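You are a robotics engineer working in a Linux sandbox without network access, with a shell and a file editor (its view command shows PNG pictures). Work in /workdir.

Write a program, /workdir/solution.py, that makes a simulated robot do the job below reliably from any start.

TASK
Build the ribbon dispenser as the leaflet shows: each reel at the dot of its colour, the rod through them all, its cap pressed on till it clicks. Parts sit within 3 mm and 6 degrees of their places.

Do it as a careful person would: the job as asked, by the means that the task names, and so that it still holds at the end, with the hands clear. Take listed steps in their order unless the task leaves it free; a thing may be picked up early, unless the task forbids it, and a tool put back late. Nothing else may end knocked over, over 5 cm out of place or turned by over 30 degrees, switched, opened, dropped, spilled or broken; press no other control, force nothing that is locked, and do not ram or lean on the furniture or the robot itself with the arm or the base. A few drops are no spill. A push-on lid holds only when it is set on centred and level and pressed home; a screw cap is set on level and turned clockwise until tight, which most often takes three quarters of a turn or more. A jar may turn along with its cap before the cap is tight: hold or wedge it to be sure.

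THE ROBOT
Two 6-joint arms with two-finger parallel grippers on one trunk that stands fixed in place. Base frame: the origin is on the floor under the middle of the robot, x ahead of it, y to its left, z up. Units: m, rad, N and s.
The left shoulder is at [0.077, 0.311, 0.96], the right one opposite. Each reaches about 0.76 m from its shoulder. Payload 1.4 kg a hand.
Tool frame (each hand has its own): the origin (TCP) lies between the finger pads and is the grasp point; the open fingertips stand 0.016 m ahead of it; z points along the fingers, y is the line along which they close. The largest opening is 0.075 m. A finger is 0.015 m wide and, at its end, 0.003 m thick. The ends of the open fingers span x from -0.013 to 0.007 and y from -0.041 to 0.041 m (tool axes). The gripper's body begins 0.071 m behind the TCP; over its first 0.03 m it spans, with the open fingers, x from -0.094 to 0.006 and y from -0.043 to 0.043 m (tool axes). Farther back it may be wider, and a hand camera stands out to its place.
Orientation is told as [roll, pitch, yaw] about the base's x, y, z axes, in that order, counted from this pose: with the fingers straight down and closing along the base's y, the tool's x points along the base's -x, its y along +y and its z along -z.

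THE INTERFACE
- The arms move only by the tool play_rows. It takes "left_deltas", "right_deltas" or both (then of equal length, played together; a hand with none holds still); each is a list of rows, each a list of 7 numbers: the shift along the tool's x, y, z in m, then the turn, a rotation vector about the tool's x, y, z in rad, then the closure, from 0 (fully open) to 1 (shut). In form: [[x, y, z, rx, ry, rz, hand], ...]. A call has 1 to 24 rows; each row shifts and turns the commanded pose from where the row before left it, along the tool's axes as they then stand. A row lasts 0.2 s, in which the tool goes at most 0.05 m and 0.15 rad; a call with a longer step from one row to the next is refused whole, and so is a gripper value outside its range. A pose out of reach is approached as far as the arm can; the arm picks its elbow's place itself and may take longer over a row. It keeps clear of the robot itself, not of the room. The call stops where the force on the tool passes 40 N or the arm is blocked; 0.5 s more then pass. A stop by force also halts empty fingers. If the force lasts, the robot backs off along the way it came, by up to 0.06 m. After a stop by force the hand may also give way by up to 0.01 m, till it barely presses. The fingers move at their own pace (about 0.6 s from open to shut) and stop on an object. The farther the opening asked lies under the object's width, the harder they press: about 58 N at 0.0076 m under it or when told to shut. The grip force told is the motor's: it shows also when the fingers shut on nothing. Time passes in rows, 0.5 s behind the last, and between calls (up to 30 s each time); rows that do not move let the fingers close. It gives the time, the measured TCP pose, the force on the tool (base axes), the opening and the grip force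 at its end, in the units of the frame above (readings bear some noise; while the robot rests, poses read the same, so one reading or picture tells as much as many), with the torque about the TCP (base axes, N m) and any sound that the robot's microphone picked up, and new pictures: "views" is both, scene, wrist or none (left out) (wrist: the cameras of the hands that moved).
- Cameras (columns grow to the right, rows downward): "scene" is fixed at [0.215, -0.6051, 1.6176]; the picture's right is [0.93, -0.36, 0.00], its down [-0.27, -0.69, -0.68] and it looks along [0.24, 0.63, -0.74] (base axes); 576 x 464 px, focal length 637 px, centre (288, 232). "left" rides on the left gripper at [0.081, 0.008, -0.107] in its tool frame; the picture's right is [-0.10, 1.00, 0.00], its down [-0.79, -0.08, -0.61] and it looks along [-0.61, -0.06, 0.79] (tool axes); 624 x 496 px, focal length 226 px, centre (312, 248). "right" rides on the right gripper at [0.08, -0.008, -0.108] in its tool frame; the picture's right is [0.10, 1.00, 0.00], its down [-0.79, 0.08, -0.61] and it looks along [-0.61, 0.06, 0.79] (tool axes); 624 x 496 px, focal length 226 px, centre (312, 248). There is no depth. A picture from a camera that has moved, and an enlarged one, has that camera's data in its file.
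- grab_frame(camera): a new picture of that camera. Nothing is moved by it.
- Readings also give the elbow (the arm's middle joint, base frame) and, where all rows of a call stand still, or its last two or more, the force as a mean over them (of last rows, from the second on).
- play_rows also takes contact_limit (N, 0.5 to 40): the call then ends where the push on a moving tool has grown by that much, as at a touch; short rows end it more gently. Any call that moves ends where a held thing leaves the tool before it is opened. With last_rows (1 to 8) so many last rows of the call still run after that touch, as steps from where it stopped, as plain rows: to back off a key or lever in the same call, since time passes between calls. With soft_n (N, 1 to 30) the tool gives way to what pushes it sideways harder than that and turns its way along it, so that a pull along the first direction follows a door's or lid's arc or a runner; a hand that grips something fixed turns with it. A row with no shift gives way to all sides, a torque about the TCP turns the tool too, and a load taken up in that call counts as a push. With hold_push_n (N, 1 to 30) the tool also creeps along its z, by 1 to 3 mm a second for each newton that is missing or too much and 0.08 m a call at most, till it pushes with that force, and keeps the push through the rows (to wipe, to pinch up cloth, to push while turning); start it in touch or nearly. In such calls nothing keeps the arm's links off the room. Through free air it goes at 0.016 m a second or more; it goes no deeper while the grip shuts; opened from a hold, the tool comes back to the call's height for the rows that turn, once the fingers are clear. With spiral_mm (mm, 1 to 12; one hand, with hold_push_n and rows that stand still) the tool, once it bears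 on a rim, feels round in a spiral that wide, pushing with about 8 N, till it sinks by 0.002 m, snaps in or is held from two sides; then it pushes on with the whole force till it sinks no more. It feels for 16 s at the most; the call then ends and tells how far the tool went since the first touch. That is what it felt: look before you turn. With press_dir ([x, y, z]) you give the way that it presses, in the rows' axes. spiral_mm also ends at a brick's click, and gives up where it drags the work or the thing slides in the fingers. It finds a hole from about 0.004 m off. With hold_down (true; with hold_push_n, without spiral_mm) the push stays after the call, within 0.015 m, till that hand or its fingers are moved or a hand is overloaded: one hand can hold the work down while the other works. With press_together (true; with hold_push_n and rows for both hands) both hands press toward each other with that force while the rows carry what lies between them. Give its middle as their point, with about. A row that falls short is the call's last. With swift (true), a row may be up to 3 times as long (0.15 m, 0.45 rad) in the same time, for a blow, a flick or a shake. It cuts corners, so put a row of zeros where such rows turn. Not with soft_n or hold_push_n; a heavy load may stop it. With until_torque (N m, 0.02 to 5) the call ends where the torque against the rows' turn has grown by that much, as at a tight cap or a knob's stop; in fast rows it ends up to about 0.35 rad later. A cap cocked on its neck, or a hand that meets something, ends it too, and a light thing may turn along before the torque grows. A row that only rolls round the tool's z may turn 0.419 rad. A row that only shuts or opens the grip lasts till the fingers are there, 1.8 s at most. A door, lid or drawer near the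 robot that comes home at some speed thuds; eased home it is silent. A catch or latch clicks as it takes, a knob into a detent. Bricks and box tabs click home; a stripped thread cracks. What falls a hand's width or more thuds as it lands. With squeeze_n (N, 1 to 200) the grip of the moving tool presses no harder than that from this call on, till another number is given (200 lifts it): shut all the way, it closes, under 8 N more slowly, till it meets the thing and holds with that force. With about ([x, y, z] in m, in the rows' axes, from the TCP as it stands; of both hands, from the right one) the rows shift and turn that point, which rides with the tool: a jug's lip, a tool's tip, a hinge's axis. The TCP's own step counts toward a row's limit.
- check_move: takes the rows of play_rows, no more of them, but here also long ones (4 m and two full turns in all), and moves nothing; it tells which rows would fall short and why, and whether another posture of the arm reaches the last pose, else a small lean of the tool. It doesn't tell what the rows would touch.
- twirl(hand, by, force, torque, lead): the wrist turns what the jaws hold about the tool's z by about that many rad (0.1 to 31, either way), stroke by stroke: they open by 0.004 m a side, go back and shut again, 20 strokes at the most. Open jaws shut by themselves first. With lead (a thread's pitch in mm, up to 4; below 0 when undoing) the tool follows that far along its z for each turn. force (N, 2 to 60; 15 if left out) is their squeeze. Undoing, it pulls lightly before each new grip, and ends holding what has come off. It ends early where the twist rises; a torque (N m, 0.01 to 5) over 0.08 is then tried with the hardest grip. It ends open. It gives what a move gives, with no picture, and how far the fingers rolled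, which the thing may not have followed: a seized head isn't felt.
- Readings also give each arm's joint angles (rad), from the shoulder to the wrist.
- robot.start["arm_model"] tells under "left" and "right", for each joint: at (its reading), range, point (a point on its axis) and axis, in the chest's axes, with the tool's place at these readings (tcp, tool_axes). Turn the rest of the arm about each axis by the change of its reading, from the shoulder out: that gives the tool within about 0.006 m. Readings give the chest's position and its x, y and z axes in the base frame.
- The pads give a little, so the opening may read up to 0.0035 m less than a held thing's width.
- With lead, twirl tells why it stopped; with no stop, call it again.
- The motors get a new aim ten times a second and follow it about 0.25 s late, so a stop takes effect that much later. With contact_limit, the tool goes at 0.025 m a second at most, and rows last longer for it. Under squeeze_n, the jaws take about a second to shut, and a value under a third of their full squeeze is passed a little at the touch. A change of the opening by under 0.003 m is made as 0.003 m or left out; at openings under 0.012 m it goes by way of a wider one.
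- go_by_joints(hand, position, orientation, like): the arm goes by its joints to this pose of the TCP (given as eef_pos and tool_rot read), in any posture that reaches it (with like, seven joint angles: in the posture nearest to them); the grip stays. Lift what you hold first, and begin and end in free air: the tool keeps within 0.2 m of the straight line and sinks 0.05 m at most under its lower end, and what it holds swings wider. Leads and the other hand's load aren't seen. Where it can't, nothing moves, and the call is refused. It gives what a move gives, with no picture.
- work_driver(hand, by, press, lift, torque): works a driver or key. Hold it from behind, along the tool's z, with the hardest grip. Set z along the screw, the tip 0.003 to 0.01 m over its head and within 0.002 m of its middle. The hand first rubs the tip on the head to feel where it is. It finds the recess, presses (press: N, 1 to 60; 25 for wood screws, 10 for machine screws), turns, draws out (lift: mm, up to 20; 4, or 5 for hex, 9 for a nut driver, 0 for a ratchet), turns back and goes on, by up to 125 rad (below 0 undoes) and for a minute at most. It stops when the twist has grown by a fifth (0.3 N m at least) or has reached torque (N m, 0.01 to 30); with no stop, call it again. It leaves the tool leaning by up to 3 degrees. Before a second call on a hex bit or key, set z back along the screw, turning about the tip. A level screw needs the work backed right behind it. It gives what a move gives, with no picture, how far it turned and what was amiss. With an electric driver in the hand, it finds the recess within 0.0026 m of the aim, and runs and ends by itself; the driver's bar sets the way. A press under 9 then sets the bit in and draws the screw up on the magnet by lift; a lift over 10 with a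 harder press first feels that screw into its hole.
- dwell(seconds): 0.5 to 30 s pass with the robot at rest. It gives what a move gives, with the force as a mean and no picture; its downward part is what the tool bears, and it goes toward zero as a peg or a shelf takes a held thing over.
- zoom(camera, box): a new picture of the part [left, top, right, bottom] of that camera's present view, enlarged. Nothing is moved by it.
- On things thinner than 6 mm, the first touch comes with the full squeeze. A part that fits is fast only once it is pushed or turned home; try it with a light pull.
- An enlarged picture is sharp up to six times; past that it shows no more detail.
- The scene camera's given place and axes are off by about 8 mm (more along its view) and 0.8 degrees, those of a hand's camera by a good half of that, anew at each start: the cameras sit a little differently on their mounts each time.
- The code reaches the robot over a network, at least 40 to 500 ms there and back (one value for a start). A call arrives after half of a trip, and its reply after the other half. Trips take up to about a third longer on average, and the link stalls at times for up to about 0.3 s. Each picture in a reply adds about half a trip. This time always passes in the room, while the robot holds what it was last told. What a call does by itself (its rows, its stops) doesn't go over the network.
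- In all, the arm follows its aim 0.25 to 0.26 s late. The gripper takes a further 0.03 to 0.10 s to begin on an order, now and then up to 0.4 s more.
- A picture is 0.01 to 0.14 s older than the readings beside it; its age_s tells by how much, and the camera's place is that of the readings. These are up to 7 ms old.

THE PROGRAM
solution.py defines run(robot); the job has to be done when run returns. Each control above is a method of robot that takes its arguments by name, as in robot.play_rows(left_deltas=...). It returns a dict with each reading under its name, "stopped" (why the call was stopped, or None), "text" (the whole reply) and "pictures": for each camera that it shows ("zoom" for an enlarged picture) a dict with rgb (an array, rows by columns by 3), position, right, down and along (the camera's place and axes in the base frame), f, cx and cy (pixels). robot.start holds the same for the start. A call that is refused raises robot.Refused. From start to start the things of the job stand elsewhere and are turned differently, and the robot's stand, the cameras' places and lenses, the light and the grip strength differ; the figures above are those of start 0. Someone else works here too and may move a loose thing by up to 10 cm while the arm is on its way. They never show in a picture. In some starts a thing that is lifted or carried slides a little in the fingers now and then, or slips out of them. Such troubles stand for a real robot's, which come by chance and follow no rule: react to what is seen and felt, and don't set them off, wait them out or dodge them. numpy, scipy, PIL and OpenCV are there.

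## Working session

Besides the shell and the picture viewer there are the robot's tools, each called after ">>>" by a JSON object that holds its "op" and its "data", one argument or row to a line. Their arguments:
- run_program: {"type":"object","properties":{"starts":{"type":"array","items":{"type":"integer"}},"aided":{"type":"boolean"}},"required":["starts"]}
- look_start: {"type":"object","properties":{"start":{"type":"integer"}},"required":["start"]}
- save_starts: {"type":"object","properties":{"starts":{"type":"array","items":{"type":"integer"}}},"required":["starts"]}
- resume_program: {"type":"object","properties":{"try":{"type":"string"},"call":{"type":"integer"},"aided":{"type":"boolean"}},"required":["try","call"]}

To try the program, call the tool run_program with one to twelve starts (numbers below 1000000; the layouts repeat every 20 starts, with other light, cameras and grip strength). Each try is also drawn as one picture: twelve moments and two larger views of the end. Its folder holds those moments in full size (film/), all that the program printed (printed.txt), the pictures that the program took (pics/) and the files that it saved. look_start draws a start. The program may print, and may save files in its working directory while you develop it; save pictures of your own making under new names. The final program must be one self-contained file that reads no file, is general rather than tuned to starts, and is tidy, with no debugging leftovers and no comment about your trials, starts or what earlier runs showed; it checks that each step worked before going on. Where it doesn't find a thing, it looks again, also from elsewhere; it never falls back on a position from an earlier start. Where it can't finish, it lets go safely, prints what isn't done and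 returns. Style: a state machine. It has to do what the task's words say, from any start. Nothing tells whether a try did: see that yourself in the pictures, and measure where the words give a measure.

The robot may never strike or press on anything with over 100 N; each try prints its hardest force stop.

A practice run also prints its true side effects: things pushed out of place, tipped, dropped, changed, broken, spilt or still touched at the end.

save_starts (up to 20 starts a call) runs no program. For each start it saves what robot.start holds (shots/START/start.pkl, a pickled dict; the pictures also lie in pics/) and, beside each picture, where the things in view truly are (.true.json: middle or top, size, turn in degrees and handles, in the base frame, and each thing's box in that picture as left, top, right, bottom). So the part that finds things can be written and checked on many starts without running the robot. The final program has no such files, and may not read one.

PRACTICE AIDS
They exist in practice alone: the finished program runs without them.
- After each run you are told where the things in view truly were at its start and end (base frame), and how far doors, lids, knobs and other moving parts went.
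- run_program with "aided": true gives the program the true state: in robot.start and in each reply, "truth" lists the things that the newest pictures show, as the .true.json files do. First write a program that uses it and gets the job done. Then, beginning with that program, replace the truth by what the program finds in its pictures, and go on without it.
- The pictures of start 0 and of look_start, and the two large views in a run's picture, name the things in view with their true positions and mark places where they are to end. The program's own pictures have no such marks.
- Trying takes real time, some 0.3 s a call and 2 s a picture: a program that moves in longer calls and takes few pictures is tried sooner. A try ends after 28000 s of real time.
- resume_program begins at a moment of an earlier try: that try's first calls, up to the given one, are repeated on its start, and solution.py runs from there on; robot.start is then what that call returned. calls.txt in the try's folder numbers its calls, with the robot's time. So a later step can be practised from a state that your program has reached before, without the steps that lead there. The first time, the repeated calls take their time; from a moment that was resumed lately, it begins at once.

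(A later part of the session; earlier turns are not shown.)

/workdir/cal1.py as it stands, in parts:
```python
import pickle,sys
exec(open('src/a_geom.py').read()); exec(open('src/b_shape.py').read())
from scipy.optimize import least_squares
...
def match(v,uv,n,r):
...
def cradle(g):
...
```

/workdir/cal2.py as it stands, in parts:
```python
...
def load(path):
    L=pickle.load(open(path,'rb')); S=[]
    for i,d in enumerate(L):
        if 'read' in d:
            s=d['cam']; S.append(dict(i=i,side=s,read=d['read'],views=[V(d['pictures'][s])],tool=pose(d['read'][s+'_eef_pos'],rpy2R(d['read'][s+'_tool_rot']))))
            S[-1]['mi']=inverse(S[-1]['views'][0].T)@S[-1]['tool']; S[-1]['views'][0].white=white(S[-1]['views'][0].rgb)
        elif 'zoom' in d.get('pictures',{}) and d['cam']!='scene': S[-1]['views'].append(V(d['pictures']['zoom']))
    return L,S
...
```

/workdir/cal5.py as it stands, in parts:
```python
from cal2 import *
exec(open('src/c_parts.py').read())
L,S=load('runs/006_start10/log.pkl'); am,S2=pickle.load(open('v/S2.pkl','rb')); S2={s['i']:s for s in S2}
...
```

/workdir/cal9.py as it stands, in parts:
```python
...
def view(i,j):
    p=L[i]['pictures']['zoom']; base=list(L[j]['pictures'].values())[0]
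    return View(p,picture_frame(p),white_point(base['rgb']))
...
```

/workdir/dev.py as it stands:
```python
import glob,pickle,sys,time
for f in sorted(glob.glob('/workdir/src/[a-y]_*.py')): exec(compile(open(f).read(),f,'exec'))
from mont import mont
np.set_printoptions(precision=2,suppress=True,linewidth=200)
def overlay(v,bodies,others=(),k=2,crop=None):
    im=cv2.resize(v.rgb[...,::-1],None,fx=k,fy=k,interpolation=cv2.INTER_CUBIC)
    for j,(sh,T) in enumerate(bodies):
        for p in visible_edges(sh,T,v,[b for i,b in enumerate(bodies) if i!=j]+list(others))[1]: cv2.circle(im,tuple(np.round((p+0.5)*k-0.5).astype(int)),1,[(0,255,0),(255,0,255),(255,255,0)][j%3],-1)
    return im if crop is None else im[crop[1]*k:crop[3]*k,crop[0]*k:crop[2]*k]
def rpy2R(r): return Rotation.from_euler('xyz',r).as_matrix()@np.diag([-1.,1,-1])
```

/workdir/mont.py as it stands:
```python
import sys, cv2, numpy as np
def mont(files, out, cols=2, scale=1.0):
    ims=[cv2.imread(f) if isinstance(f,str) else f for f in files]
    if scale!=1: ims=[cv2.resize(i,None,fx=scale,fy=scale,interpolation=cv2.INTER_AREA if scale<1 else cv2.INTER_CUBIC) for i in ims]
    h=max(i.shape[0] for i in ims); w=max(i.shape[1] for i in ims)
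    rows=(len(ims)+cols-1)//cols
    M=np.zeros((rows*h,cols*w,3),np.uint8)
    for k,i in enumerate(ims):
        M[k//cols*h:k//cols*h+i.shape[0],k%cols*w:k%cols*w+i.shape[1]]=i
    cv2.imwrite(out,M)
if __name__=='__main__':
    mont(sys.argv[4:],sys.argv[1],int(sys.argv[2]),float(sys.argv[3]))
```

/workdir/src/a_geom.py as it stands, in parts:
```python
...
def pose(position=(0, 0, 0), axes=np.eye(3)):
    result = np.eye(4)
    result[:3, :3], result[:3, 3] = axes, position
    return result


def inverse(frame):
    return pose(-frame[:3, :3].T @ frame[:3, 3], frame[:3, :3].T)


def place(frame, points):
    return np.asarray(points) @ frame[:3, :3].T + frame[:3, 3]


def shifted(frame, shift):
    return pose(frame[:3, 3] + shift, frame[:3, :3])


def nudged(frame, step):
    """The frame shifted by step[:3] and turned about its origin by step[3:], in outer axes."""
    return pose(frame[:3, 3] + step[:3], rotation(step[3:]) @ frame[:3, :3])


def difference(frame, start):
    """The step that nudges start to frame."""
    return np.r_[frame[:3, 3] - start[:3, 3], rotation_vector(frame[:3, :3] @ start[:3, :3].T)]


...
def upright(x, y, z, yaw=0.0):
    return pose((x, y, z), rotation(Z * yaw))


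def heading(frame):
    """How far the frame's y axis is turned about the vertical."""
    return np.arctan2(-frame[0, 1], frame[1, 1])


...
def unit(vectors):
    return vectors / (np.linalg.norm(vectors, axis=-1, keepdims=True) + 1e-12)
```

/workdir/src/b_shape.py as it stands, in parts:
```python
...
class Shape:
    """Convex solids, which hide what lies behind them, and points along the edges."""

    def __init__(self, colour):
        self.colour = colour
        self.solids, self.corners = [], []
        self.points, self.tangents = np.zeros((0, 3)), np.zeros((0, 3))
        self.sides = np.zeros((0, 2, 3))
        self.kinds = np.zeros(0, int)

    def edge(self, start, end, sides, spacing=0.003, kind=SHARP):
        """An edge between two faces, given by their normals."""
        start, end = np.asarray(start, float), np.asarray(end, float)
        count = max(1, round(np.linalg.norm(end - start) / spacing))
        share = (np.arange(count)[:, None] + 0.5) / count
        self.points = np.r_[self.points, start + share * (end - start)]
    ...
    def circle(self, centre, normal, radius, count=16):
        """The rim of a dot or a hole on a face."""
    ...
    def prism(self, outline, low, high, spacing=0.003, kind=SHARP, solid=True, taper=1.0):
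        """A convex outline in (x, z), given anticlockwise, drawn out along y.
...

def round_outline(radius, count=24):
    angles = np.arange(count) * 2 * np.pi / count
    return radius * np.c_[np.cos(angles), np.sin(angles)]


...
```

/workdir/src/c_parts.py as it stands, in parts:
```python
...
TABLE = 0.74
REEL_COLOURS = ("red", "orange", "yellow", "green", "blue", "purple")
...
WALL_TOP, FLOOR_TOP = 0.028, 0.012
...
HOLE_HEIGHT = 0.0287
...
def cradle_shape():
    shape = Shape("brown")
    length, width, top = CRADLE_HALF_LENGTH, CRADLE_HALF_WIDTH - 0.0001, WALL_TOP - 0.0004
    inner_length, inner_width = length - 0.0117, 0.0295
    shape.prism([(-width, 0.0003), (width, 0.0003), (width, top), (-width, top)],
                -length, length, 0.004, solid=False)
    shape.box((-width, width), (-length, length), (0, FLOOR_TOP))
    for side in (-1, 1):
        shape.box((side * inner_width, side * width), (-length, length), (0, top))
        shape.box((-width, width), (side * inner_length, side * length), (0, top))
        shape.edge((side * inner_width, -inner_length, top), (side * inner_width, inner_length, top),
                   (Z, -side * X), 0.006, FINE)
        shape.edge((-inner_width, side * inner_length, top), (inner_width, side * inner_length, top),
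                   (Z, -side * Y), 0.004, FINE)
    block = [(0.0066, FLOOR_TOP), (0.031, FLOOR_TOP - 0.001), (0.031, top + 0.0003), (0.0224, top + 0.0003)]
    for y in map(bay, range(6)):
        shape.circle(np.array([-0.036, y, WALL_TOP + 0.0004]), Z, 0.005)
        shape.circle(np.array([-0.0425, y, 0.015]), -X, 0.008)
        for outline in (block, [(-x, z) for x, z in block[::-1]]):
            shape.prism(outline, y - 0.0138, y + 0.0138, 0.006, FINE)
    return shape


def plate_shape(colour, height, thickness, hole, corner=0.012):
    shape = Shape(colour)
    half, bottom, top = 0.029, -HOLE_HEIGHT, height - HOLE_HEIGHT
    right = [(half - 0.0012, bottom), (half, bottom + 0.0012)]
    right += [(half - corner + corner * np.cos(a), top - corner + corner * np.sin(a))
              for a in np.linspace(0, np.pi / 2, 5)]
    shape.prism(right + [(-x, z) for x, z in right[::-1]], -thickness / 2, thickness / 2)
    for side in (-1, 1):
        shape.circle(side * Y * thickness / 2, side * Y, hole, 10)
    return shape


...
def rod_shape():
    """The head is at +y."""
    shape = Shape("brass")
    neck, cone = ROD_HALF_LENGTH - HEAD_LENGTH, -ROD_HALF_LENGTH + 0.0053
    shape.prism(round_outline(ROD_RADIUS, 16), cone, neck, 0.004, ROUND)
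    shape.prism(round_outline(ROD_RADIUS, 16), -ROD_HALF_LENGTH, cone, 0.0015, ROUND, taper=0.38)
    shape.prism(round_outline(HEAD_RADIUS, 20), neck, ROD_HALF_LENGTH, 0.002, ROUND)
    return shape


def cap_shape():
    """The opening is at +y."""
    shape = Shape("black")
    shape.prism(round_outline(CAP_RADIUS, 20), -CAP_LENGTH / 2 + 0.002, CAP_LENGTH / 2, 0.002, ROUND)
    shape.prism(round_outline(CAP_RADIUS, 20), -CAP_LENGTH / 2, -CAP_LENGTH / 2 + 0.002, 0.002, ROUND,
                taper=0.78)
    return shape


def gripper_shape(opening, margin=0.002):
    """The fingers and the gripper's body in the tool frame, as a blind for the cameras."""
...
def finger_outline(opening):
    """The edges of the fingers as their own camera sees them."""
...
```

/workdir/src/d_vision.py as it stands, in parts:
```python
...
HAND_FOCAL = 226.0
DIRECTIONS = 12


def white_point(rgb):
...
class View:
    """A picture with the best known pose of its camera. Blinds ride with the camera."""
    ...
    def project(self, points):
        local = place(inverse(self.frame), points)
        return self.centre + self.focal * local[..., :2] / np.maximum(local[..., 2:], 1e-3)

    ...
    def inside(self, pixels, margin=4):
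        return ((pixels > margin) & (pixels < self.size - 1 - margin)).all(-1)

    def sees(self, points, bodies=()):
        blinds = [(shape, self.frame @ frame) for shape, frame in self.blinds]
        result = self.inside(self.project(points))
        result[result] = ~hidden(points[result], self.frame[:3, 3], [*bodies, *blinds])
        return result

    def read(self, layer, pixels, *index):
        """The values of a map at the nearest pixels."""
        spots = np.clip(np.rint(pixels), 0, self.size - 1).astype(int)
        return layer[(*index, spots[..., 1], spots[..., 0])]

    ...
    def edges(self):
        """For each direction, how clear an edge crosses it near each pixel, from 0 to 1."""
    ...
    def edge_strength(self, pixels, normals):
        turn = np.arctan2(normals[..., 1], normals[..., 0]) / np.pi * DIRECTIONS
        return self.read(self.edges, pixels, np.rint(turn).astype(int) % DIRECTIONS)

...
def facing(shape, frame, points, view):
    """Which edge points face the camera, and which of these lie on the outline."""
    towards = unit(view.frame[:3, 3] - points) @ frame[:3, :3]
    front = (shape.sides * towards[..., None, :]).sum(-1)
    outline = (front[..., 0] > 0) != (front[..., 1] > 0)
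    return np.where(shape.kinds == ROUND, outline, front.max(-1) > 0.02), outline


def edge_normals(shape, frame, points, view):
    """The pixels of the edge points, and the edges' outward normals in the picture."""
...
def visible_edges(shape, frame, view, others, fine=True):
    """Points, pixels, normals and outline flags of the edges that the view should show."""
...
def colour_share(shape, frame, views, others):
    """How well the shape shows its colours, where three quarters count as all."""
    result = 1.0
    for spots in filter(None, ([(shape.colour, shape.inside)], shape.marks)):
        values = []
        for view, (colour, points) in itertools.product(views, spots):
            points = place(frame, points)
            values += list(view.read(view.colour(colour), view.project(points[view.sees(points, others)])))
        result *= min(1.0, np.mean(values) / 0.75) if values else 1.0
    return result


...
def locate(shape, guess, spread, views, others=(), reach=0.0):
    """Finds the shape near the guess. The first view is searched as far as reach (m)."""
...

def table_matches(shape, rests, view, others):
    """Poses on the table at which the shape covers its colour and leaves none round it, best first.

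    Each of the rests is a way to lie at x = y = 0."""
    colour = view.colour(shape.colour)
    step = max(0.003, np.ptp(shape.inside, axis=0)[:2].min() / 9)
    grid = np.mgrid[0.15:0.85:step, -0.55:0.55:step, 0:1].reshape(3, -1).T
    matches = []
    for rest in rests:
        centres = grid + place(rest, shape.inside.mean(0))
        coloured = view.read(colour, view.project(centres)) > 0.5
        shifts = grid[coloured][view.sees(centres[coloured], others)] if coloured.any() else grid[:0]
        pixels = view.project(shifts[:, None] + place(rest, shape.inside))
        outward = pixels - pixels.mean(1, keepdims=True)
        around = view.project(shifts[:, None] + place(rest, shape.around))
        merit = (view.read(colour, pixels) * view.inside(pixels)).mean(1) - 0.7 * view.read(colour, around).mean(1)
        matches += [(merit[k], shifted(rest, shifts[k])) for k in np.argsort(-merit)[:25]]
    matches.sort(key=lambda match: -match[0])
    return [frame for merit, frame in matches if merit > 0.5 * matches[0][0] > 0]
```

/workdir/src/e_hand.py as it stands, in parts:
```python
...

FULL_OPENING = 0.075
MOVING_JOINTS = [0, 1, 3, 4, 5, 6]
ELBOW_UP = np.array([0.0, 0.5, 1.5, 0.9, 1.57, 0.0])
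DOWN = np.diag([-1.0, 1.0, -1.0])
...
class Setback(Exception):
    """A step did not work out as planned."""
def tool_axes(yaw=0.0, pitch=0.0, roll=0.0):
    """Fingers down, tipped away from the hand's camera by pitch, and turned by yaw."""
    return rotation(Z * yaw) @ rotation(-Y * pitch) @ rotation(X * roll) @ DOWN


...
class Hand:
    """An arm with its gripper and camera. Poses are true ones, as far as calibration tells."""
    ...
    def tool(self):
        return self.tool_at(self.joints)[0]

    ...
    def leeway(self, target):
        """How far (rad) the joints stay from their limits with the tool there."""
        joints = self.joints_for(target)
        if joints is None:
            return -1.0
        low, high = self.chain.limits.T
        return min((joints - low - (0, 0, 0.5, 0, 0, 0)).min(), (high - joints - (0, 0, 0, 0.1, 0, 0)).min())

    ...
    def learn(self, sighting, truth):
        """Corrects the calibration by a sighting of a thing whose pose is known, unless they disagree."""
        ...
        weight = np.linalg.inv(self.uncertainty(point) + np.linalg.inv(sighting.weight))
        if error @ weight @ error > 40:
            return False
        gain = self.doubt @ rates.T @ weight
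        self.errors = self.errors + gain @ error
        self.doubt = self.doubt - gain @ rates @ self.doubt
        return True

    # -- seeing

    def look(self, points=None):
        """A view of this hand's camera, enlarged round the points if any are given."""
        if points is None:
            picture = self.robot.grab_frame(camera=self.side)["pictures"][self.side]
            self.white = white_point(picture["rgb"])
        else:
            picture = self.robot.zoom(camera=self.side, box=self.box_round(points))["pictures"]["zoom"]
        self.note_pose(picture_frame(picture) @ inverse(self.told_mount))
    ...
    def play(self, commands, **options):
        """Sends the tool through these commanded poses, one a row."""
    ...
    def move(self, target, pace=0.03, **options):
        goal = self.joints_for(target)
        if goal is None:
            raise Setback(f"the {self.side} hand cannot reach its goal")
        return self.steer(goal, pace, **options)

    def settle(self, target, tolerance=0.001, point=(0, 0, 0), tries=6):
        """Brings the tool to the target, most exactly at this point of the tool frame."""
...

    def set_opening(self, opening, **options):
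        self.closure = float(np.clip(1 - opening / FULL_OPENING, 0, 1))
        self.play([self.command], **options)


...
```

```bash
cd /workdir && python3 - <<'E'
s=open('src/d_vision.py').read()
s=s[:s.index('\n\ndef table_matches')]
s+='''

def table_matches(shape, rests, view, others):
    """Poses on the table at which the shape matches the view, best first.

    Each of the rests is a way for the shape to lie at x = y = 0."""
    colour = view.colour(shape.colour)
    step = max(0.003, np.ptp(shape.inside, axis=0).min() / 4)
    grid = np.mgrid[0.15:0.85:step, -0.55:0.55:step, 0:1].reshape(3, -1).T
    middle = place(rests[0], shape.inside.mean(0))
    grid = grid[view.read(colour, view.project(grid + middle)) > 0.5]
    grid = grid[view.sees(grid + middle, others)]
    tiles = grid[:, 0] // 0.05 * 100 + grid[:, 1] // 0.05
    matches = []
    for tile, rest in itertools.product(np.unique(tiles), rests):
        shifts = grid[tiles == tile]
        pixels = view.project(shifts[:, None] + place(rest, shape.inside))
        cover = (view.read(colour, pixels) * view.inside(pixels)).mean(1)
        shifts, cover = shifts[cover > 0.5], cover[cover > 0.5]
        if len(shifts):
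            frame = shifted(rest, shifts[0])
            points = place(frame, shape.points)
            chosen = np.flatnonzero(facing(shape, frame, points, view)[1] & (shape.kinds != FINE))
            chosen = chosen[::max(1, len(chosen) // 50)]
            normals = edge_normals(shape, frame, points, view)[1][chosen]
            pixels = view.project(points[chosen] + (shifts - shifts[0])[:, None])
            merit = cover + view.edge_strength(pixels, normals).mean(1)
            merit -= view.read(colour, pixels + 3 * view.scale * normals).mean(1)
            matches.append((merit.max(), shifted(rest, shifts[merit.argmax()])))
    return [frame for _, frame in sorted(matches, key=lambda match: -match[0])]


def search(shape, rests, spread, view, others, wanted=1):
    """Sightings of up to the wanted number of things of this shape on the table."""
    found, tried = [], []
    for guess in table_matches(shape, rests, view, others):
        if len(found) == wanted or len(tried) > 8 + 3 * wanted:
            break
        taken = [(shape, sighting.frame) for sighting in found]
        if view.sees(place(guess, shape.inside), taken).mean() < 0.5 or any(
                np.abs(difference(guess, old) / (0.01, 0.01, 0.01, 0.3, 0.3, 0.3)).max() < 1 for old in tried):
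            continue
        tried.append(guess)
        sighting = locate(shape, guess, spread, [view], [*others, *taken], reach=0.006)
        if sighting.score > SURE and sighting.count > 15:
            found.append(sighting)
    return found
'''
s=s.replace("DIRECTIONS = 12\n","DIRECTIONS = 12\nSURE = 0.6  # the score from which a sighting is believed\n")
open('src/d_vision.py','w').write(s)

s=open('src/b_shape.py').read()
s=s.replace('''    """Convex solids, which hide what lies behind them, and points along the edges."""

    def __init__(self, colour):
        self.colour = colour
''','''    """Convex solids, which hide what lies behind them, and points along the edges.

    The points inside show the shape's colour; marks are (colour, points) of other colours."""

    def __init__(self, colour, inside=()):
        self.colour, self.inside, self.marks = colour, np.array(inside), []
''')
s=s.replace('''def round_outline''','''def lattice(*spans):
    """Points spread evenly over a box, each side given as (low, high, count)."""
    return list(itertools.product(*(np.linspace(*span) for span in spans)))


def round_outline''')
open('src/b_shape.py','w').write(s)

s=open('src/c_parts.py').read()
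s=s.replace('''    shape = Shape("brown")
''','''    shape = Shape("brown", lattice((-0.027, 0.034, 4), (-0.113, 0.113, 12), (0.008, 0.027, 2)))
''')
s=s.replace('''    for y in map(bay, range(6)):
''','''    for y, colour in zip(map(bay, range(6)), REEL_COLOURS):
        shape.marks.append((colour, [(-0.036, y, WALL_TOP)]))
''')
s=s.replace('''    shape = Shape(colour)
    half, bottom, top = 0.029, -HOLE_HEIGHT, height - HOLE_HEIGHT
''','''    half, bottom, top = 0.029, -HOLE_HEIGHT, height - HOLE_HEIGHT
    shape = Shape(colour, lattice((-0.023, 0.023, 4), (0, 0, 1), (bottom + 0.014, top - 0.005, 5)))
''')
s=s.replace('''    shape = Shape(colour)
    half = REEL''','''    shape = Shape(colour, [(x, y, z) for x, z in round_outline(0.018, 10) for y in (-0.008, 0, 0.008)])
    half = REEL''')
s=s.replace('''    shape = Shape("brass")
''','''    shape = Shape("brass", lattice((0, 0, 1), (-0.12, 0.105, 30), (0, 0, 1)))
    shape.marks.append(("black", lattice((-0.004, 0.004, 2), (0.114, 0.122, 2), (0, 0, 1))))
''')
s=s.replace('''    shape = Shape("black")
    shape.prism(round_outline(CAP''','''    shape = Shape("black", lattice((-0.005, 0.005, 3), (-0.007, 0.007, 3), (-0.004, 0.004, 2)))
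    shape.prism(round_outline(CAP''')
open('src/c_parts.py','w').write(s)
s=open('src/d_vision.py').read()
s=s.replace("filter(None, ([(shape.colour, shape.inside)], shape.marks))","([(shape.colour, shape.inside)] if len(shape.inside) else [], shape.marks)")
open('src/d_vision.py','w').write(s)
E
cat > t9.py <<'E'
from dev import *
import json
cr=cradle_shape(); ims=[]
for st in range(20):
    class R: start=pickle.load(open(f'shots/{st}/start.pkl','rb'))
    for side in('left','right'):
        h=Hand(R,side); p=R.start['pictures'][side]
        s=locate(finger_outline(0.075),pose(),[.005]*3+[.004]*3,[View(p,h.mount)],reach=0.012); h.mount=inverse(s.frame)@h.mount
        v=View(p,h.tool@h.mount,None,[(gripper_shape(.075),inverse(h.mount))])
        T=[t for t in json.load(open(glob.glob(f'shots/{st}/pics/*{side}.true.json')[0]))['things'] if 'cradle' in t['name']]
        if not T: continue
        tr=upright(*T[0]['centre'][:2],.74,np.radians(T[0]['yaw']+90)); vis=v.sees(place(tr,cr.inside)).mean()
        t=time.time(); F=search(cr,[upright(0,0,TABLE,a) for a in np.arange(36)*np.pi/18],[.02]*3+[.06,.06,.2],v,[])
        print(st,side,round(s.score,2),'vis',round(vis,2),[(round(f.score,2),f.count,(difference(f.frame,tr)*1e3).round()) for f in F],round(time.time()-t,1))
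        if vis>.6: ims.append(overlay(v,[(cr,f.frame) for f in F],k=1))
mont(ims[:12],'v/a.png',3)
E
python3 t9.py
```

```text
0 left 1.0 vis 0.68 [] 1.3
0 right 0.99 vis 0.67 [] 1.5
1 left 1.0 vis 0.86 [(np.float64(0.9), 697, array([-15.,  10., -17.,   7.,  72.,   5.]))] 0.8
1 right 0.95 vis 0.36 [(np.float64(0.82), 316, array([-2., 17.,  2., 34., -7., 13.]))] 0.8
2 left 1.0 vis 0.76 [(np.float64(0.88), 597, array([-15.,  -4.,  -7., -44.,  70.,  39.]))] 0.8
2 right 0.95 vis 0.79 [(np.float64(0.91), 676, array([ 13.,  11.,   8.,  14., -60.,  10.]))] 0.8
3 left 0.95 vis 0.72 [(np.float64(0.91), 529, array([  5.,  -4.,   1., -20.,  -9.,  16.]))] 0.6
3 right 0.53 vis 1.0 [(np.float64(0.76), 698, array([-8., 12., 17., 20.,  5.,  8.]))] 1.0
4 left 0.98 vis 0.99 [(np.float64(0.85), 724, array([ 6.,  0., -2., -8., -8., 34.]))] 0.9
4 right 0.97 vis 0.94 [(np.float64(0.91), 752, array([-19., -11., -10., -26.,  65.,  47.]))] 0.9
5 left 0.98 vis 0.77 [(np.float64(0.92), 714, array([  6.,  -1.,   3., -20.,  -9.,  42.]))] 0.6
5 right 1.0 vis 1.0 [(np.float64(0.87), 764, array([ -9.,  10., -12.,   1.,  41.,   5.]))] 1.8
6 left 0.97 vis 0.59 [] 1.5
6 right 0.99 vis 0.99 [(np.float64(0.9), 804, array([-3., 20., 14., 36., -2., 16.]))] 1.0
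7 left 0.95 vis 0.74 [(np.float64(0.95), 354, array([ -8., -19.,   2., -54.,  23., -23.]))] 0.7
7 right 0.99 vis 0.48 [(np.float64(0.87), 482, array([-6., 14.,  2., 18.,  6., 27.]))] 0.6
8 left 0.97 vis 0.77 [(np.float64(0.91), 617, array([ -5.,  -4.,  -3., -13.,  19., -39.]))] 0.7
8 right 0.97 vis 0.95 [(np.float64(0.9), 706, array([  9.,   5.,   2.,   4., -37.,  -4.]))] 0.8
9 left 0.99 vis 0.98 [(np.float64(0.92), 710, array([  9.,  20., -11.,  56.,  12.,  56.]))] 0.7
9 right 1.0 vis 0.79 [(np.float64(0.84), 608, array([-8., 11., -3., 29., 22., 12.]))] 0.7
10 left 0.94 vis 0.77 [(np.float64(0.83), 676, array([ 13., -27.,  15., -38., -72., -47.]))] 0.9
10 right 0.97 vis 0.92 [(np.float64(0.89), 813, array([ 14.,  11.,  10.,  16., -66.,   6.]))] 0.9
11 left 0.89 vis 0.61 [(np.float64(0.88), 537, array([ -0.,   1.,  -9., -10.,   4., -24.]))] 0.6
11 right 0.99 vis 0.64 [] 1.5
12 left 0.97 vis 0.44 [(np.float64(0.91), 511, array([ -9.,  23., -19.,  74.,  43., -34.]))] 0.8
12 right 0.94 vis 0.69 [] 1.6
13 left 0.95 vis 0.79 [(np.float64(0.94), 667, array([ 22.,   8.,   7.,  13., -47.,  80.]))] 0.8
13 right 0.98 vis 1.0 [(np.float64(0.89), 709, array([ 12.,   4.,   3.,  11., -24., -11.]))] 0.8
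14 left 0.94 vis 0.88 [(np.float64(0.88), 643, array([  0.,  -8.,  -2., -12.,  -2., -28.]))] 0.8
14 right 0.99 vis 0.99 [(np.float64(0.82), 749, array([  6.,  13.,   7.,  24., -38.,  16.]))] 0.9
15 left 0.96 vis 0.41 [] 1.6
15 right 1.0 vis 1.0 [(np.float64(0.82), 754, array([  8.,  17.,   1.,  48., 113., -47.]))] 0.9
16 left 0.99 vis 0.71 [] 1.5
16 right 1.0 vis 1.0 [] 2.0
17 left 0.97 vis 0.8 [(np.float64(0.88), 589, array([  5., -10.,   5., -14., -30., -25.]))] 0.7
17 right 0.98 vis 0.96 [(np.float64(0.83), 724, array([-1.,  3., -6., -5.,  1.,  2.]))] 0.7
18 left 0.91 vis 1.0 [(np.float64(0.88), 734, array([  1.,  -9.,  -1., -13.,  -6., -20.]))] 0.8
18 right 0.99 vis 0.68 [(np.float64(0.91), 505, array([ 11., -17.,  -9., -11.,  12., -71.]))] 0.8
19 left 0.97 vis 0.6 [(np.float64(0.89), 453, array([  3., -13.,   3., -29.,  -2.,  -8.]))] 0.7
19 right 0.98 vis 0.4 [] 1.3
```

```bash
cd /workdir && cat > t9b.py <<'E'
from dev import *
cr=cradle_shape(); ims=[]
for st,side in((0,'left'),(0,'right'),(16,'right'),(16,'left'),(11,'right'),(12,'right')):
    class R: start=pickle.load(open(f'shots/{st}/start.pkl','rb'))
    h=Hand(R,side); p=R.start['pictures'][side]
    s=locate(finger_outline(0.075),pose(),[.005]*3+[.004]*3,[View(p,h.mount)],reach=0.012); h.mount=inverse(s.frame)@h.mount
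    v=View(p,h.tool@h.mount,None,[(gripper_shape(.075),inverse(h.mount))])
    M=table_matches(cr,[upright(0,0,TABLE,a) for a in np.arange(36)*np.pi/18],v,[])
    S=[locate(cr,g,[.02]*3+[.06,.06,.2],[v],reach=.006) for g in M[:4]]
    print(st,side,[(round(s.score,2),round(colour_share(cr,s.frame,[v],[]),2)) for s in S])
    im=overlay(v,[(cr,S[0].frame)] if S else [],k=1); ims.append(np.vstack([im[:330],cv2.cvtColor((v.colour('brown')*255).astype(np.uint8),cv2.COLOR_GRAY2BGR)[80:330]]))
mont(ims[:12],'v/a.png',3)
E
python3 t9b.py
```

```text
0 left [(np.float64(0.09), np.float32(0.21)), (np.float64(0.0), np.float32(0.0)), (np.float64(0.0), np.float32(0.0)), (np.float64(0.27), np.float32(0.65))]
0 right [(np.float64(0.0), np.float32(0.0)), (np.float64(0.0), np.float32(0.0)), (np.float64(0.12), np.float32(0.22)), (np.float64(0.08), np.float32(0.22))]
16 right [(np.float64(0.59), np.float32(0.87)), (np.float64(0.15), np.float32(0.22)), (np.float64(0.28), np.float32(0.44)), (np.float64(0.15), np.float32(0.22))]
16 left [(np.float64(0.25), np.float32(0.8)), (np.float64(0.0), np.float32(0.0)), (np.float64(0.0), np.float32(0.0)), (np.float64(0.22), np.float32(0.33))]
11 right [(np.float64(0.0), np.float32(0.0)), (np.float64(0.29), np.float32(0.44)), (np.float64(0.0), np.float32(0.0)), (np.float64(0.13), np.float32(0.27))]
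12 right [(np.float64(0.0), np.float32(0.0)), (np.float64(0.06), np.float32(0.14)), (np.float64(0.0), np.float32(0.0)), (np.float64(0.0), np.float32(0.0))]
```

View /workdir/v/a.png

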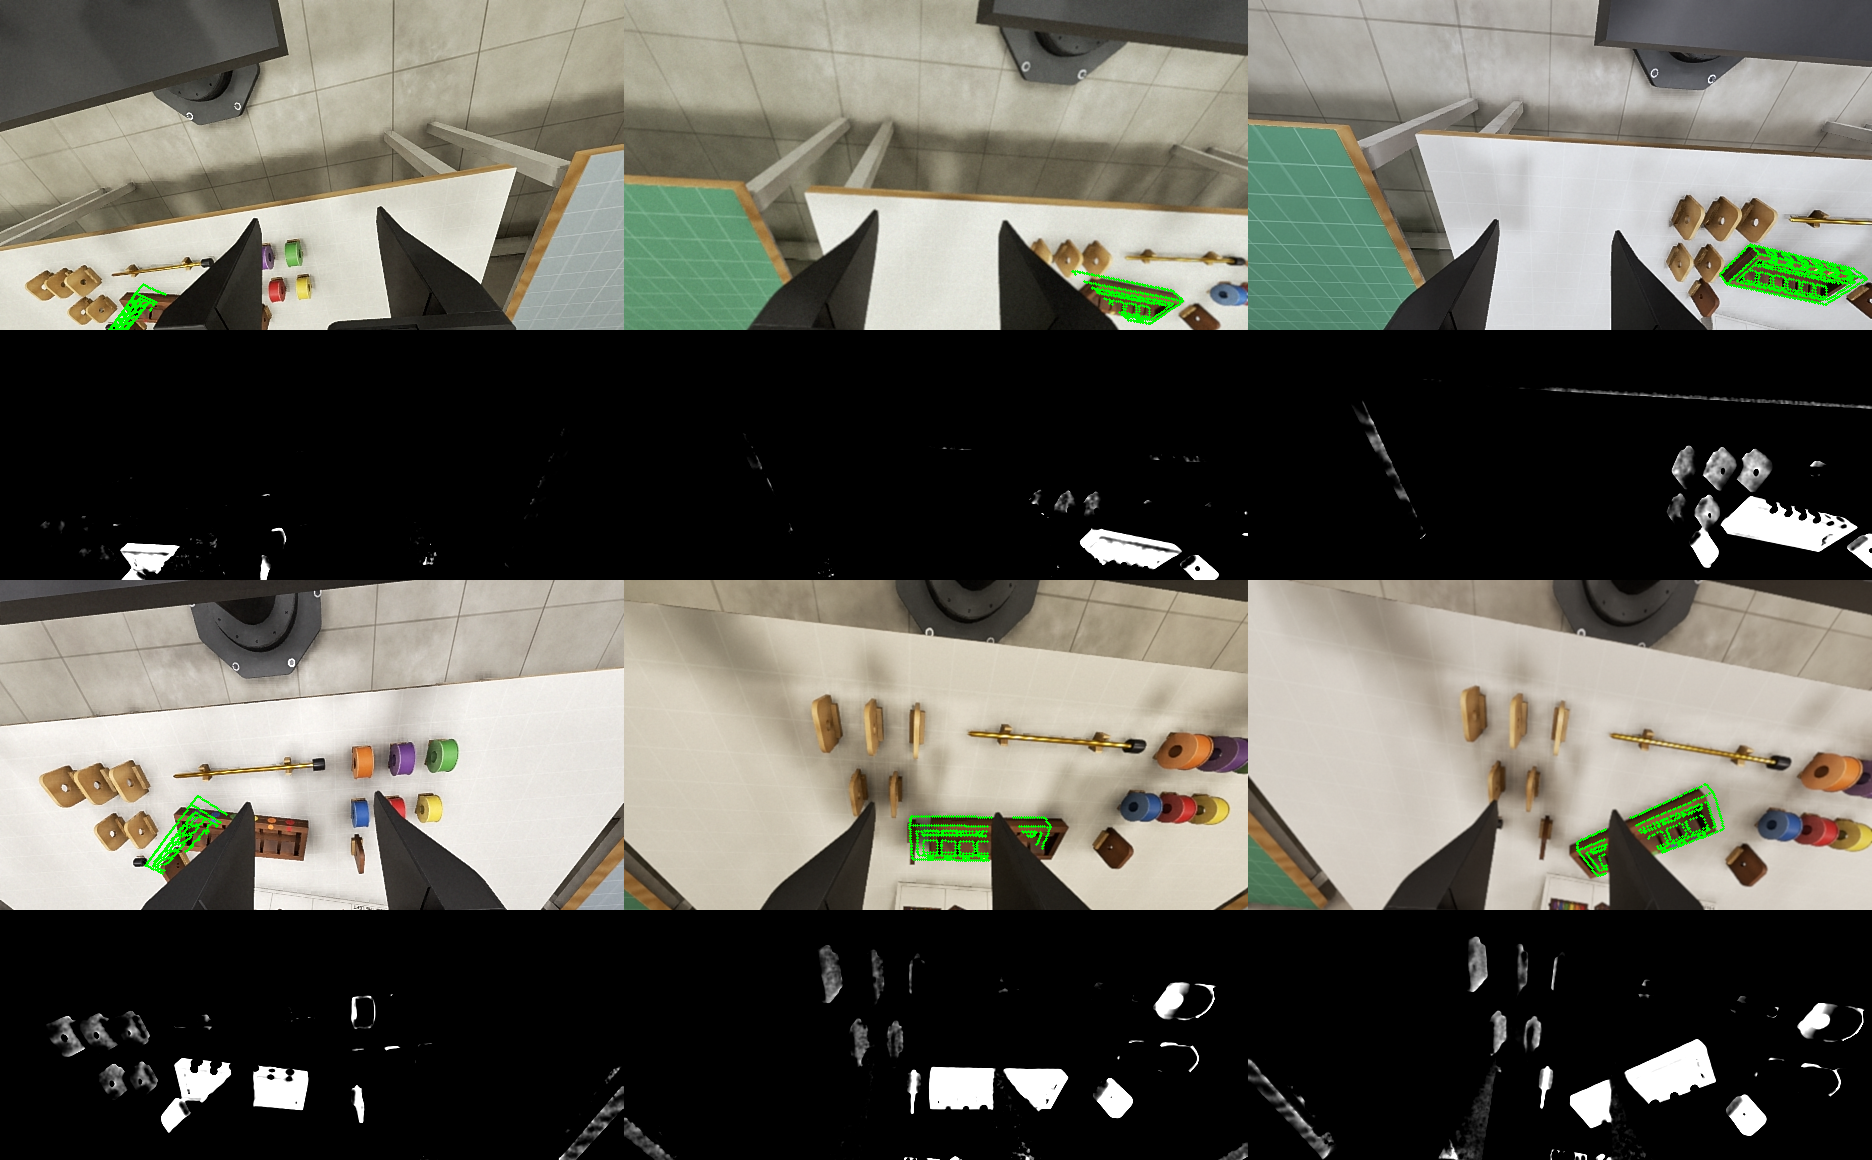

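```bash
cd /workdir && python3 - <<'E'
s=open('src/e_hand.py').read()
s=s.replace('''    def set_opening(''','''    def lifted(self, frame, height):
        """The frame raised to this height at least, and drawn in toward the arm's base if need be."""
        raised = shifted(frame, Z * max(0.0, height - frame[2, 3]))
        inward = unit((self.base - frame[:3, 3]) * (1, 1, 0))
        for way in np.arange(0, 0.2, 0.01):
            if self.leeway(shifted(raised, inward * way)) > 0:
                return shifted(raised, inward * way)
        return raised

    def travel(self, target, height=CLEAR_HEIGHT):
        """Goes up, across above everything on the table, and down to the target."""
        if self.tool[2, 3] < height - 0.012:
            self.move(self.lifted(self.tool, height), 0.02)
        if target[2, 3] < height - 0.012:
            self.move(self.lifted(target, height))
        self.move(target, 0.02 if target[2, 3] < height - 0.012 else 0.03)

    def park(self):
        self.travel(pose((self.base[0] + 0.24, self.base[1] + 0.06 * self.outward, TABLE + 0.2), tool_axes()))

    def vantage(self, point, distance, yaw=0.0, pitch=0.0, roll=0.0):
        """A pose from which the camera sees the point above the fingers, tipped more if need be."""
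        ahead = self.mount[:3, 3] + distance * unit(np.array([-0.2, 0.0, 1.0]))
        for tipped in np.arange(pitch, 1.0, 0.05):
            axes = tool_axes(yaw, tipped, roll)
            if self.leeway(pose(point - axes @ ahead, axes)) > 0.03:
                return pose(point - axes @ ahead, axes)
        return None

    def set_opening(''')
s=s.replace("FULL_OPENING = 0.075\n","FULL_OPENING = 0.075\nCLEAR_HEIGHT = TABLE + 0.125\n")
s=s.replace('''    # -- seeing
''','''    def find_mount(self):
        """Measures where the camera sits, from how it sees the fingers."""
        view = View(self.robot.grab_frame(camera=self.side)["pictures"][self.side], self.told_mount)
        sighting = locate(finger_outline(self.opening), pose(), [0.005] * 3 + [0.004] * 3, [view], reach=0.012)
        if sighting.score > 0.85:
            self.mount = inverse(sighting.frame) @ self.told_mount
        return sighting.score > 0.85

    # -- seeing
''')
open('src/e_hand.py','w').write(s)
E
cat > src/f_bench.py <<'E'


# ---------------------------------------------------------------- the bench

class Bench:
    """What is known of the things on the table, and the ways to find out more."""

    def __init__(self, robot):
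        self.left, self.right = self.hands = Hand(robot, "left"), Hand(robot, "right")
        self.cradle_shape, self.cradle = cradle_shape(), None

    def discover_cradle(self, hand):
        """Searches the table for the cradle, from one place after another."""
        rests = [upright(0, 0, TABLE, yaw) for yaw in np.arange(36) * np.pi / 18]
        for x, y in ((0.48, 0.03), (0.38, 0.0), (0.6, 0.0), (0.48, 0.15), (0.48, -0.12)):
            vantage = hand.vantage(np.array([x, y, TABLE]), 0.38, -0.3 * hand.outward)
            if vantage is not None:
                hand.travel(vantage)
                for sighting in search(self.cradle_shape, rests, [0.02] * 3 + [0.06, 0.06, 0.2], hand.look(), []):
                    return sighting
        raise Setback("the cradle is not to be seen")

    def calibrate(self, hand):
        """Learns the errors of the arm's readings from views of the cradle."""
        sighting = self.discover_cradle(hand)
        if self.cradle is None:
            self.cradle = upright(*sighting.frame[:2, 3], TABLE, heading(sighting.frame))
        hand.learn(sighting, self.cradle)
        views = ((0.30, -0.3, 0.0, 0.0), (0.24, 0.4, 0.1, 0.0), (0.26, -1.2, 0.3, 0.0), (0.23, 0.0, 0.6, 0.0),
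                 (0.30, -0.3, 0.1, -0.5), (0.22, 0.0, 0.1, 0.0))
        for distance, yaw, pitch, roll in views:
            vantage = hand.vantage(self.cradle[:3, 3] + 0.02 * Z, distance, yaw * hand.outward, pitch,
                                   roll * hand.outward)
            if vantage is None:
                continue
            hand.travel(vantage)
            hand.find_mount() if hand.mount is hand.told_mount else None
            sighting = locate(self.cradle_shape, self.cradle, [0.01] * 3 + [0.04] * 3, [hand.look()], reach=0.02)
            ok = sighting.score > SURE and hand.learn(sighting, self.cradle)
            print(hand.side, ok, round(sighting.score, 2), (difference(sighting.frame, self.cradle) * 1e3).round(1))
        print((hand.errors * 1e3).round(1), (np.sqrt(np.diag(hand.doubt)) * 1e3).round(1))
E
cat > devlog.py <<'E'


# ---- dev helpers
import pickle, time, traceback
np.set_printoptions(precision=2, suppress=True, linewidth=200)
LOG = []
SHOWN = [0]
def show(name, v, bodies, others=()):
    im = v.rgb[..., ::-1].copy()
    for j, (sh, T) in enumerate(bodies):
        for p in visible_edges(sh, T, v, [b for i, b in enumerate(bodies) if i != j] + list(others))[1]:
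            cv2.circle(im, tuple(int(a) for a in np.round(p)), 1, [(0, 255, 0), (255, 0, 255), (255, 255, 0)][j % 3], -1)
    SHOWN[0] += 1
    cv2.imwrite(f"ov{SHOWN[0]:03d}_{name}.jpg", im)
def mm(a): return (np.asarray(a) * 1e3).round(1)
def dump(): pickle.dump(LOG, open('log.pkl', 'wb'))
E
cat > build.sh <<'E'
#!/bin/bash
# build.sh [experiment file]
cd /workdir; if [ -n "$1" ]; then cat src/[a-y]_*.py devlog.py "$@" > solution.py; else cat src/*.py > solution.py; fi; python3 -c "import ast;ast.parse(open('solution.py').read())"
E
chmod +x build.sh
cat > e4.py <<'E'
def run(robot):
    B=Bench(robot); L,R=B.hands
    for h in B.hands: h.park(); print(h.find_mount(), mm(difference(h.mount,h.told_mount)))
    B.calibrate(R); R.park(); B.calibrate(L)
    print('cradle',B.cradle[:3,3],np.degrees(heading(B.cradle)))
    rng=np.random.default_rng(0)
    for p,pitch in (((0.40,0.0,0.84),0.25),((0.5,-0.03,0.84),0.55)):
        T0=pose(p,tool_axes(0,pitch)); L.travel(T0); rec=[]
        for k in range(10):
            T=nudged(T0,np.r_[rng.uniform(-.002,.002,3),rng.uniform(-.005,.005,3)]); pt=T[:3,:3].T@np.array([0,0,-0.04])
            L.move(shifted(T,0.02*Z)); L.move(T,0.008); e=[difference(L.tool@pose(pt),T@pose(pt))]
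            for i in range(5):
                L.settle(T,1e-5,pt,tries=1); e.append(difference(L.tool@pose(pt),T@pose(pt)))
            rec.append(e)
        rec=np.array(rec); print(mm(np.sqrt((rec**2).mean(0)))); print(mm(rec.mean(0)[0])); LOG.append(rec)
    # contact
    L.set_opening(0); T=pose((0.32,0.03,TABLE+0.016+0.006),tool_axes(0,0.15)); L.travel(shifted(T,0.02*Z)); L.move(T,0.008); L.settle(T)
    C0=L.command.copy(); rec=[]
    def step(d,see):
        L.play([shifted(C0,np.array(d))]*2); tool=L.tool; true=tool
        if see:
            s=locate(B.cradle_shape,B.cradle,[.005]*3+[.03]*3,[L.look()],reach=0.01); true=B.cradle@inverse(s.frame)@L.tool
        tip=pose((0,0,.016)); rec.append(np.r_[d,difference(tool@tip,T@tip),difference(true@tip,T@tip),L.force/1e3,see and s.score])
    for i in range(0,31,2): step([0,0,-i*.001],i%4==0)
    for i in [*range(0,21,2),*range(18,-21,-2),*range(-18,1,2)]: step([0,i*.001,-.03],i%8==0)
    for i in range(30,-1,-3): step([0,0,-i*.001],i%6==0)
    LOG.append(np.array(rec)); dump(); L.park()
E
./build.sh e4.py
```

```text
(no output)
```

>>> {"op": "run_program", "data": {
  "starts": [10]
}}

```text
start 10: the program ran to its end; ended at 338 s after 278 calls; force stops 0; side effects: none; picture: runs/007_start10/film.png
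truly, at the start (base frame, m): dispenser cradle middle [0.406, 0.005, 0.755], turned -82.0 degrees; end board middle [0.44, 0.19, 0.773], turned -90.0 degrees; end board middle [0.44, -0.19, 0.773], turned -90.0 degrees; divider middle [0.255, -0.19, 0.767], turned -90.0 degrees; divider middle [0.255, -0.245, 0.767], turned -90.0 degrees; divider middle [0.255, -0.3, 0.767], turned -90.0 degrees; divider middle [0.35, -0.22, 0.767], turned -90.0 degrees; divider middle [0.35, -0.275, 0.767], turned -90.0 degrees; red satin reel middle [0.35, 0.252, 0.765], turned 180.0 degrees; orange satin reel middle [0.255, 0.19, 0.765], turned 180.0 degrees; yellow satin reel middle [0.35, 0.314, 0.765], turned 180.0 degrees; green satin reel middle [0.255, 0.314, 0.765], turned 180.0 degrees; blue satin reel middle [0.35, 0.19, 0.765], turned 180.0 degrees; purple satin reel middle [0.255, 0.252, 0.765], turned 180.0 degrees; reel rod middle [0.255, 0.005, 0.756], turned -90.0 degrees; rod cap middle [0.44, -0.28, 0.749], turned 90.0 degrees
truly, at the end (base frame, m): dispenser cradle middle [0.406, 0.005, 0.755], turned -82.0 degrees; end board middle [0.44, 0.19, 0.773], turned -90.0 degrees; end board middle [0.44, -0.19, 0.773], turned -90.0 degrees; divider middle [0.255, -0.19, 0.767], turned -90.0 degrees; divider middle [0.255, -0.245, 0.767], turned -90.0 degrees; divider middle [0.255, -0.3, 0.767], turned -90.0 degrees; divider middle [0.35, -0.22, 0.767], turned -90.0 degrees; divider middle [0.35, -0.275, 0.767], turned -90.0 degrees; red satin reel middle [0.35, 0.252, 0.765], turned 180.0 degrees; orange satin reel middle [0.255, 0.19, 0.765], turned 180.0 degrees; yellow satin reel middle [0.35, 0.314, 0.765], turned 180.0 degrees; green satin reel middle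 [0.255, 0.314, 0.765], turned 180.0 degrees; blue satin reel middle [0.35, 0.19, 0.765], turned 180.0 degrees; purple satin reel middle [0.255, 0.252, 0.765], turned 180.0 degrees; reel rod middle [0.255, 0.005, 0.756], turned -90.0 degrees; rod cap middle [0.44, -0.28, 0.749], turned 90.0 degrees
True [-6.1  6.1  5.  -2.5  2.9  2. ]
True [-0.1 -2.5  8.6 -2.9  4.6 -1.1]
right True 0.85 [-1.5  0.9  1.2  3.9 -0.4  2. ]
right True 0.82 [ 1.3 -3.4 -0.4 -2.3 -2.1 -3.2]
right True 0.83 [-2.9  2.1  1.6  3.4 -0.4  2.6]
right True 0.88 [ 0.7  1.2  1.7  9.2 -8.2 -1.4]
right True 0.84 [-0.4 -1.  -1.4 -2.4  6.5 -1.8]
right True 0.82 [ 0.1  0.6  1.  -2.6 -1.6  0.6]
[-14.2  -2.1  -6.2  81.9 -13.7 -12.3  25.9  26.5  -6.8] [ 5.8  7.5 10.4  9.1  2.1  5.8  1.8  2.3  2.9]
left True 0.8 [ 0.2 -2.8  3.2 -1.6  4.3  1.9]
left True 0.78 [-0.2  2.   1.4 -3.  -0.3  4.3]
left True 0.83 [-2.2 -3.7  2.2  1.6 13.3 -1.2]
left True 0.79 [ 0.3  0.6  2.8 -6.4 -5.6  5.4]
left True 0.87 [-3.2 -1.6 -3.3 -1.5  9.5  1. ]
left True 0.77 [-0.6 -1.   1.6 -2.2  0.5 -2.7]
[-15.5  -3.8   2.1  81.1 -27.2  29.1  26.9  26.3  -7.5] [ 6.2  7.8 10.9  9.2  2.2  6.2  1.8  2.5  2.8]
cradle [0.42 0.03 0.74] 8.065848698780252
[[1.7 2.3 5.  6.6 5.7 2.5]
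 [0.9 1.3 1.1 4.6 3.3 2.2]
 [0.8 0.7 1.  2.9 2.  1.8]
 [0.5 0.9 0.9 2.3 2.5 1.9]
 [0.8 0.7 1.  1.8 1.4 1.3]
 [0.8 0.8 1.1 2.1 2.  1.7]]
[ 1.6 -2.1  4.8 -6.2 -5.5 -0.4]
[[1.7 2.1 6.6 6.8 7.  2.4]
 [0.7 0.7 1.6 2.4 2.6 2.6]
 [0.6 0.7 1.7 2.3 2.7 1.5]
 [0.9 1.1 1.3 3.2 3.3 2.2]
 [0.8 1.  1.4 3.2 3.  1.9]
 [1.  1.1 2.1 2.9 3.8 2.3]]
[ 1.6 -1.9  6.2 -6.5 -6.7 -0.5]
```

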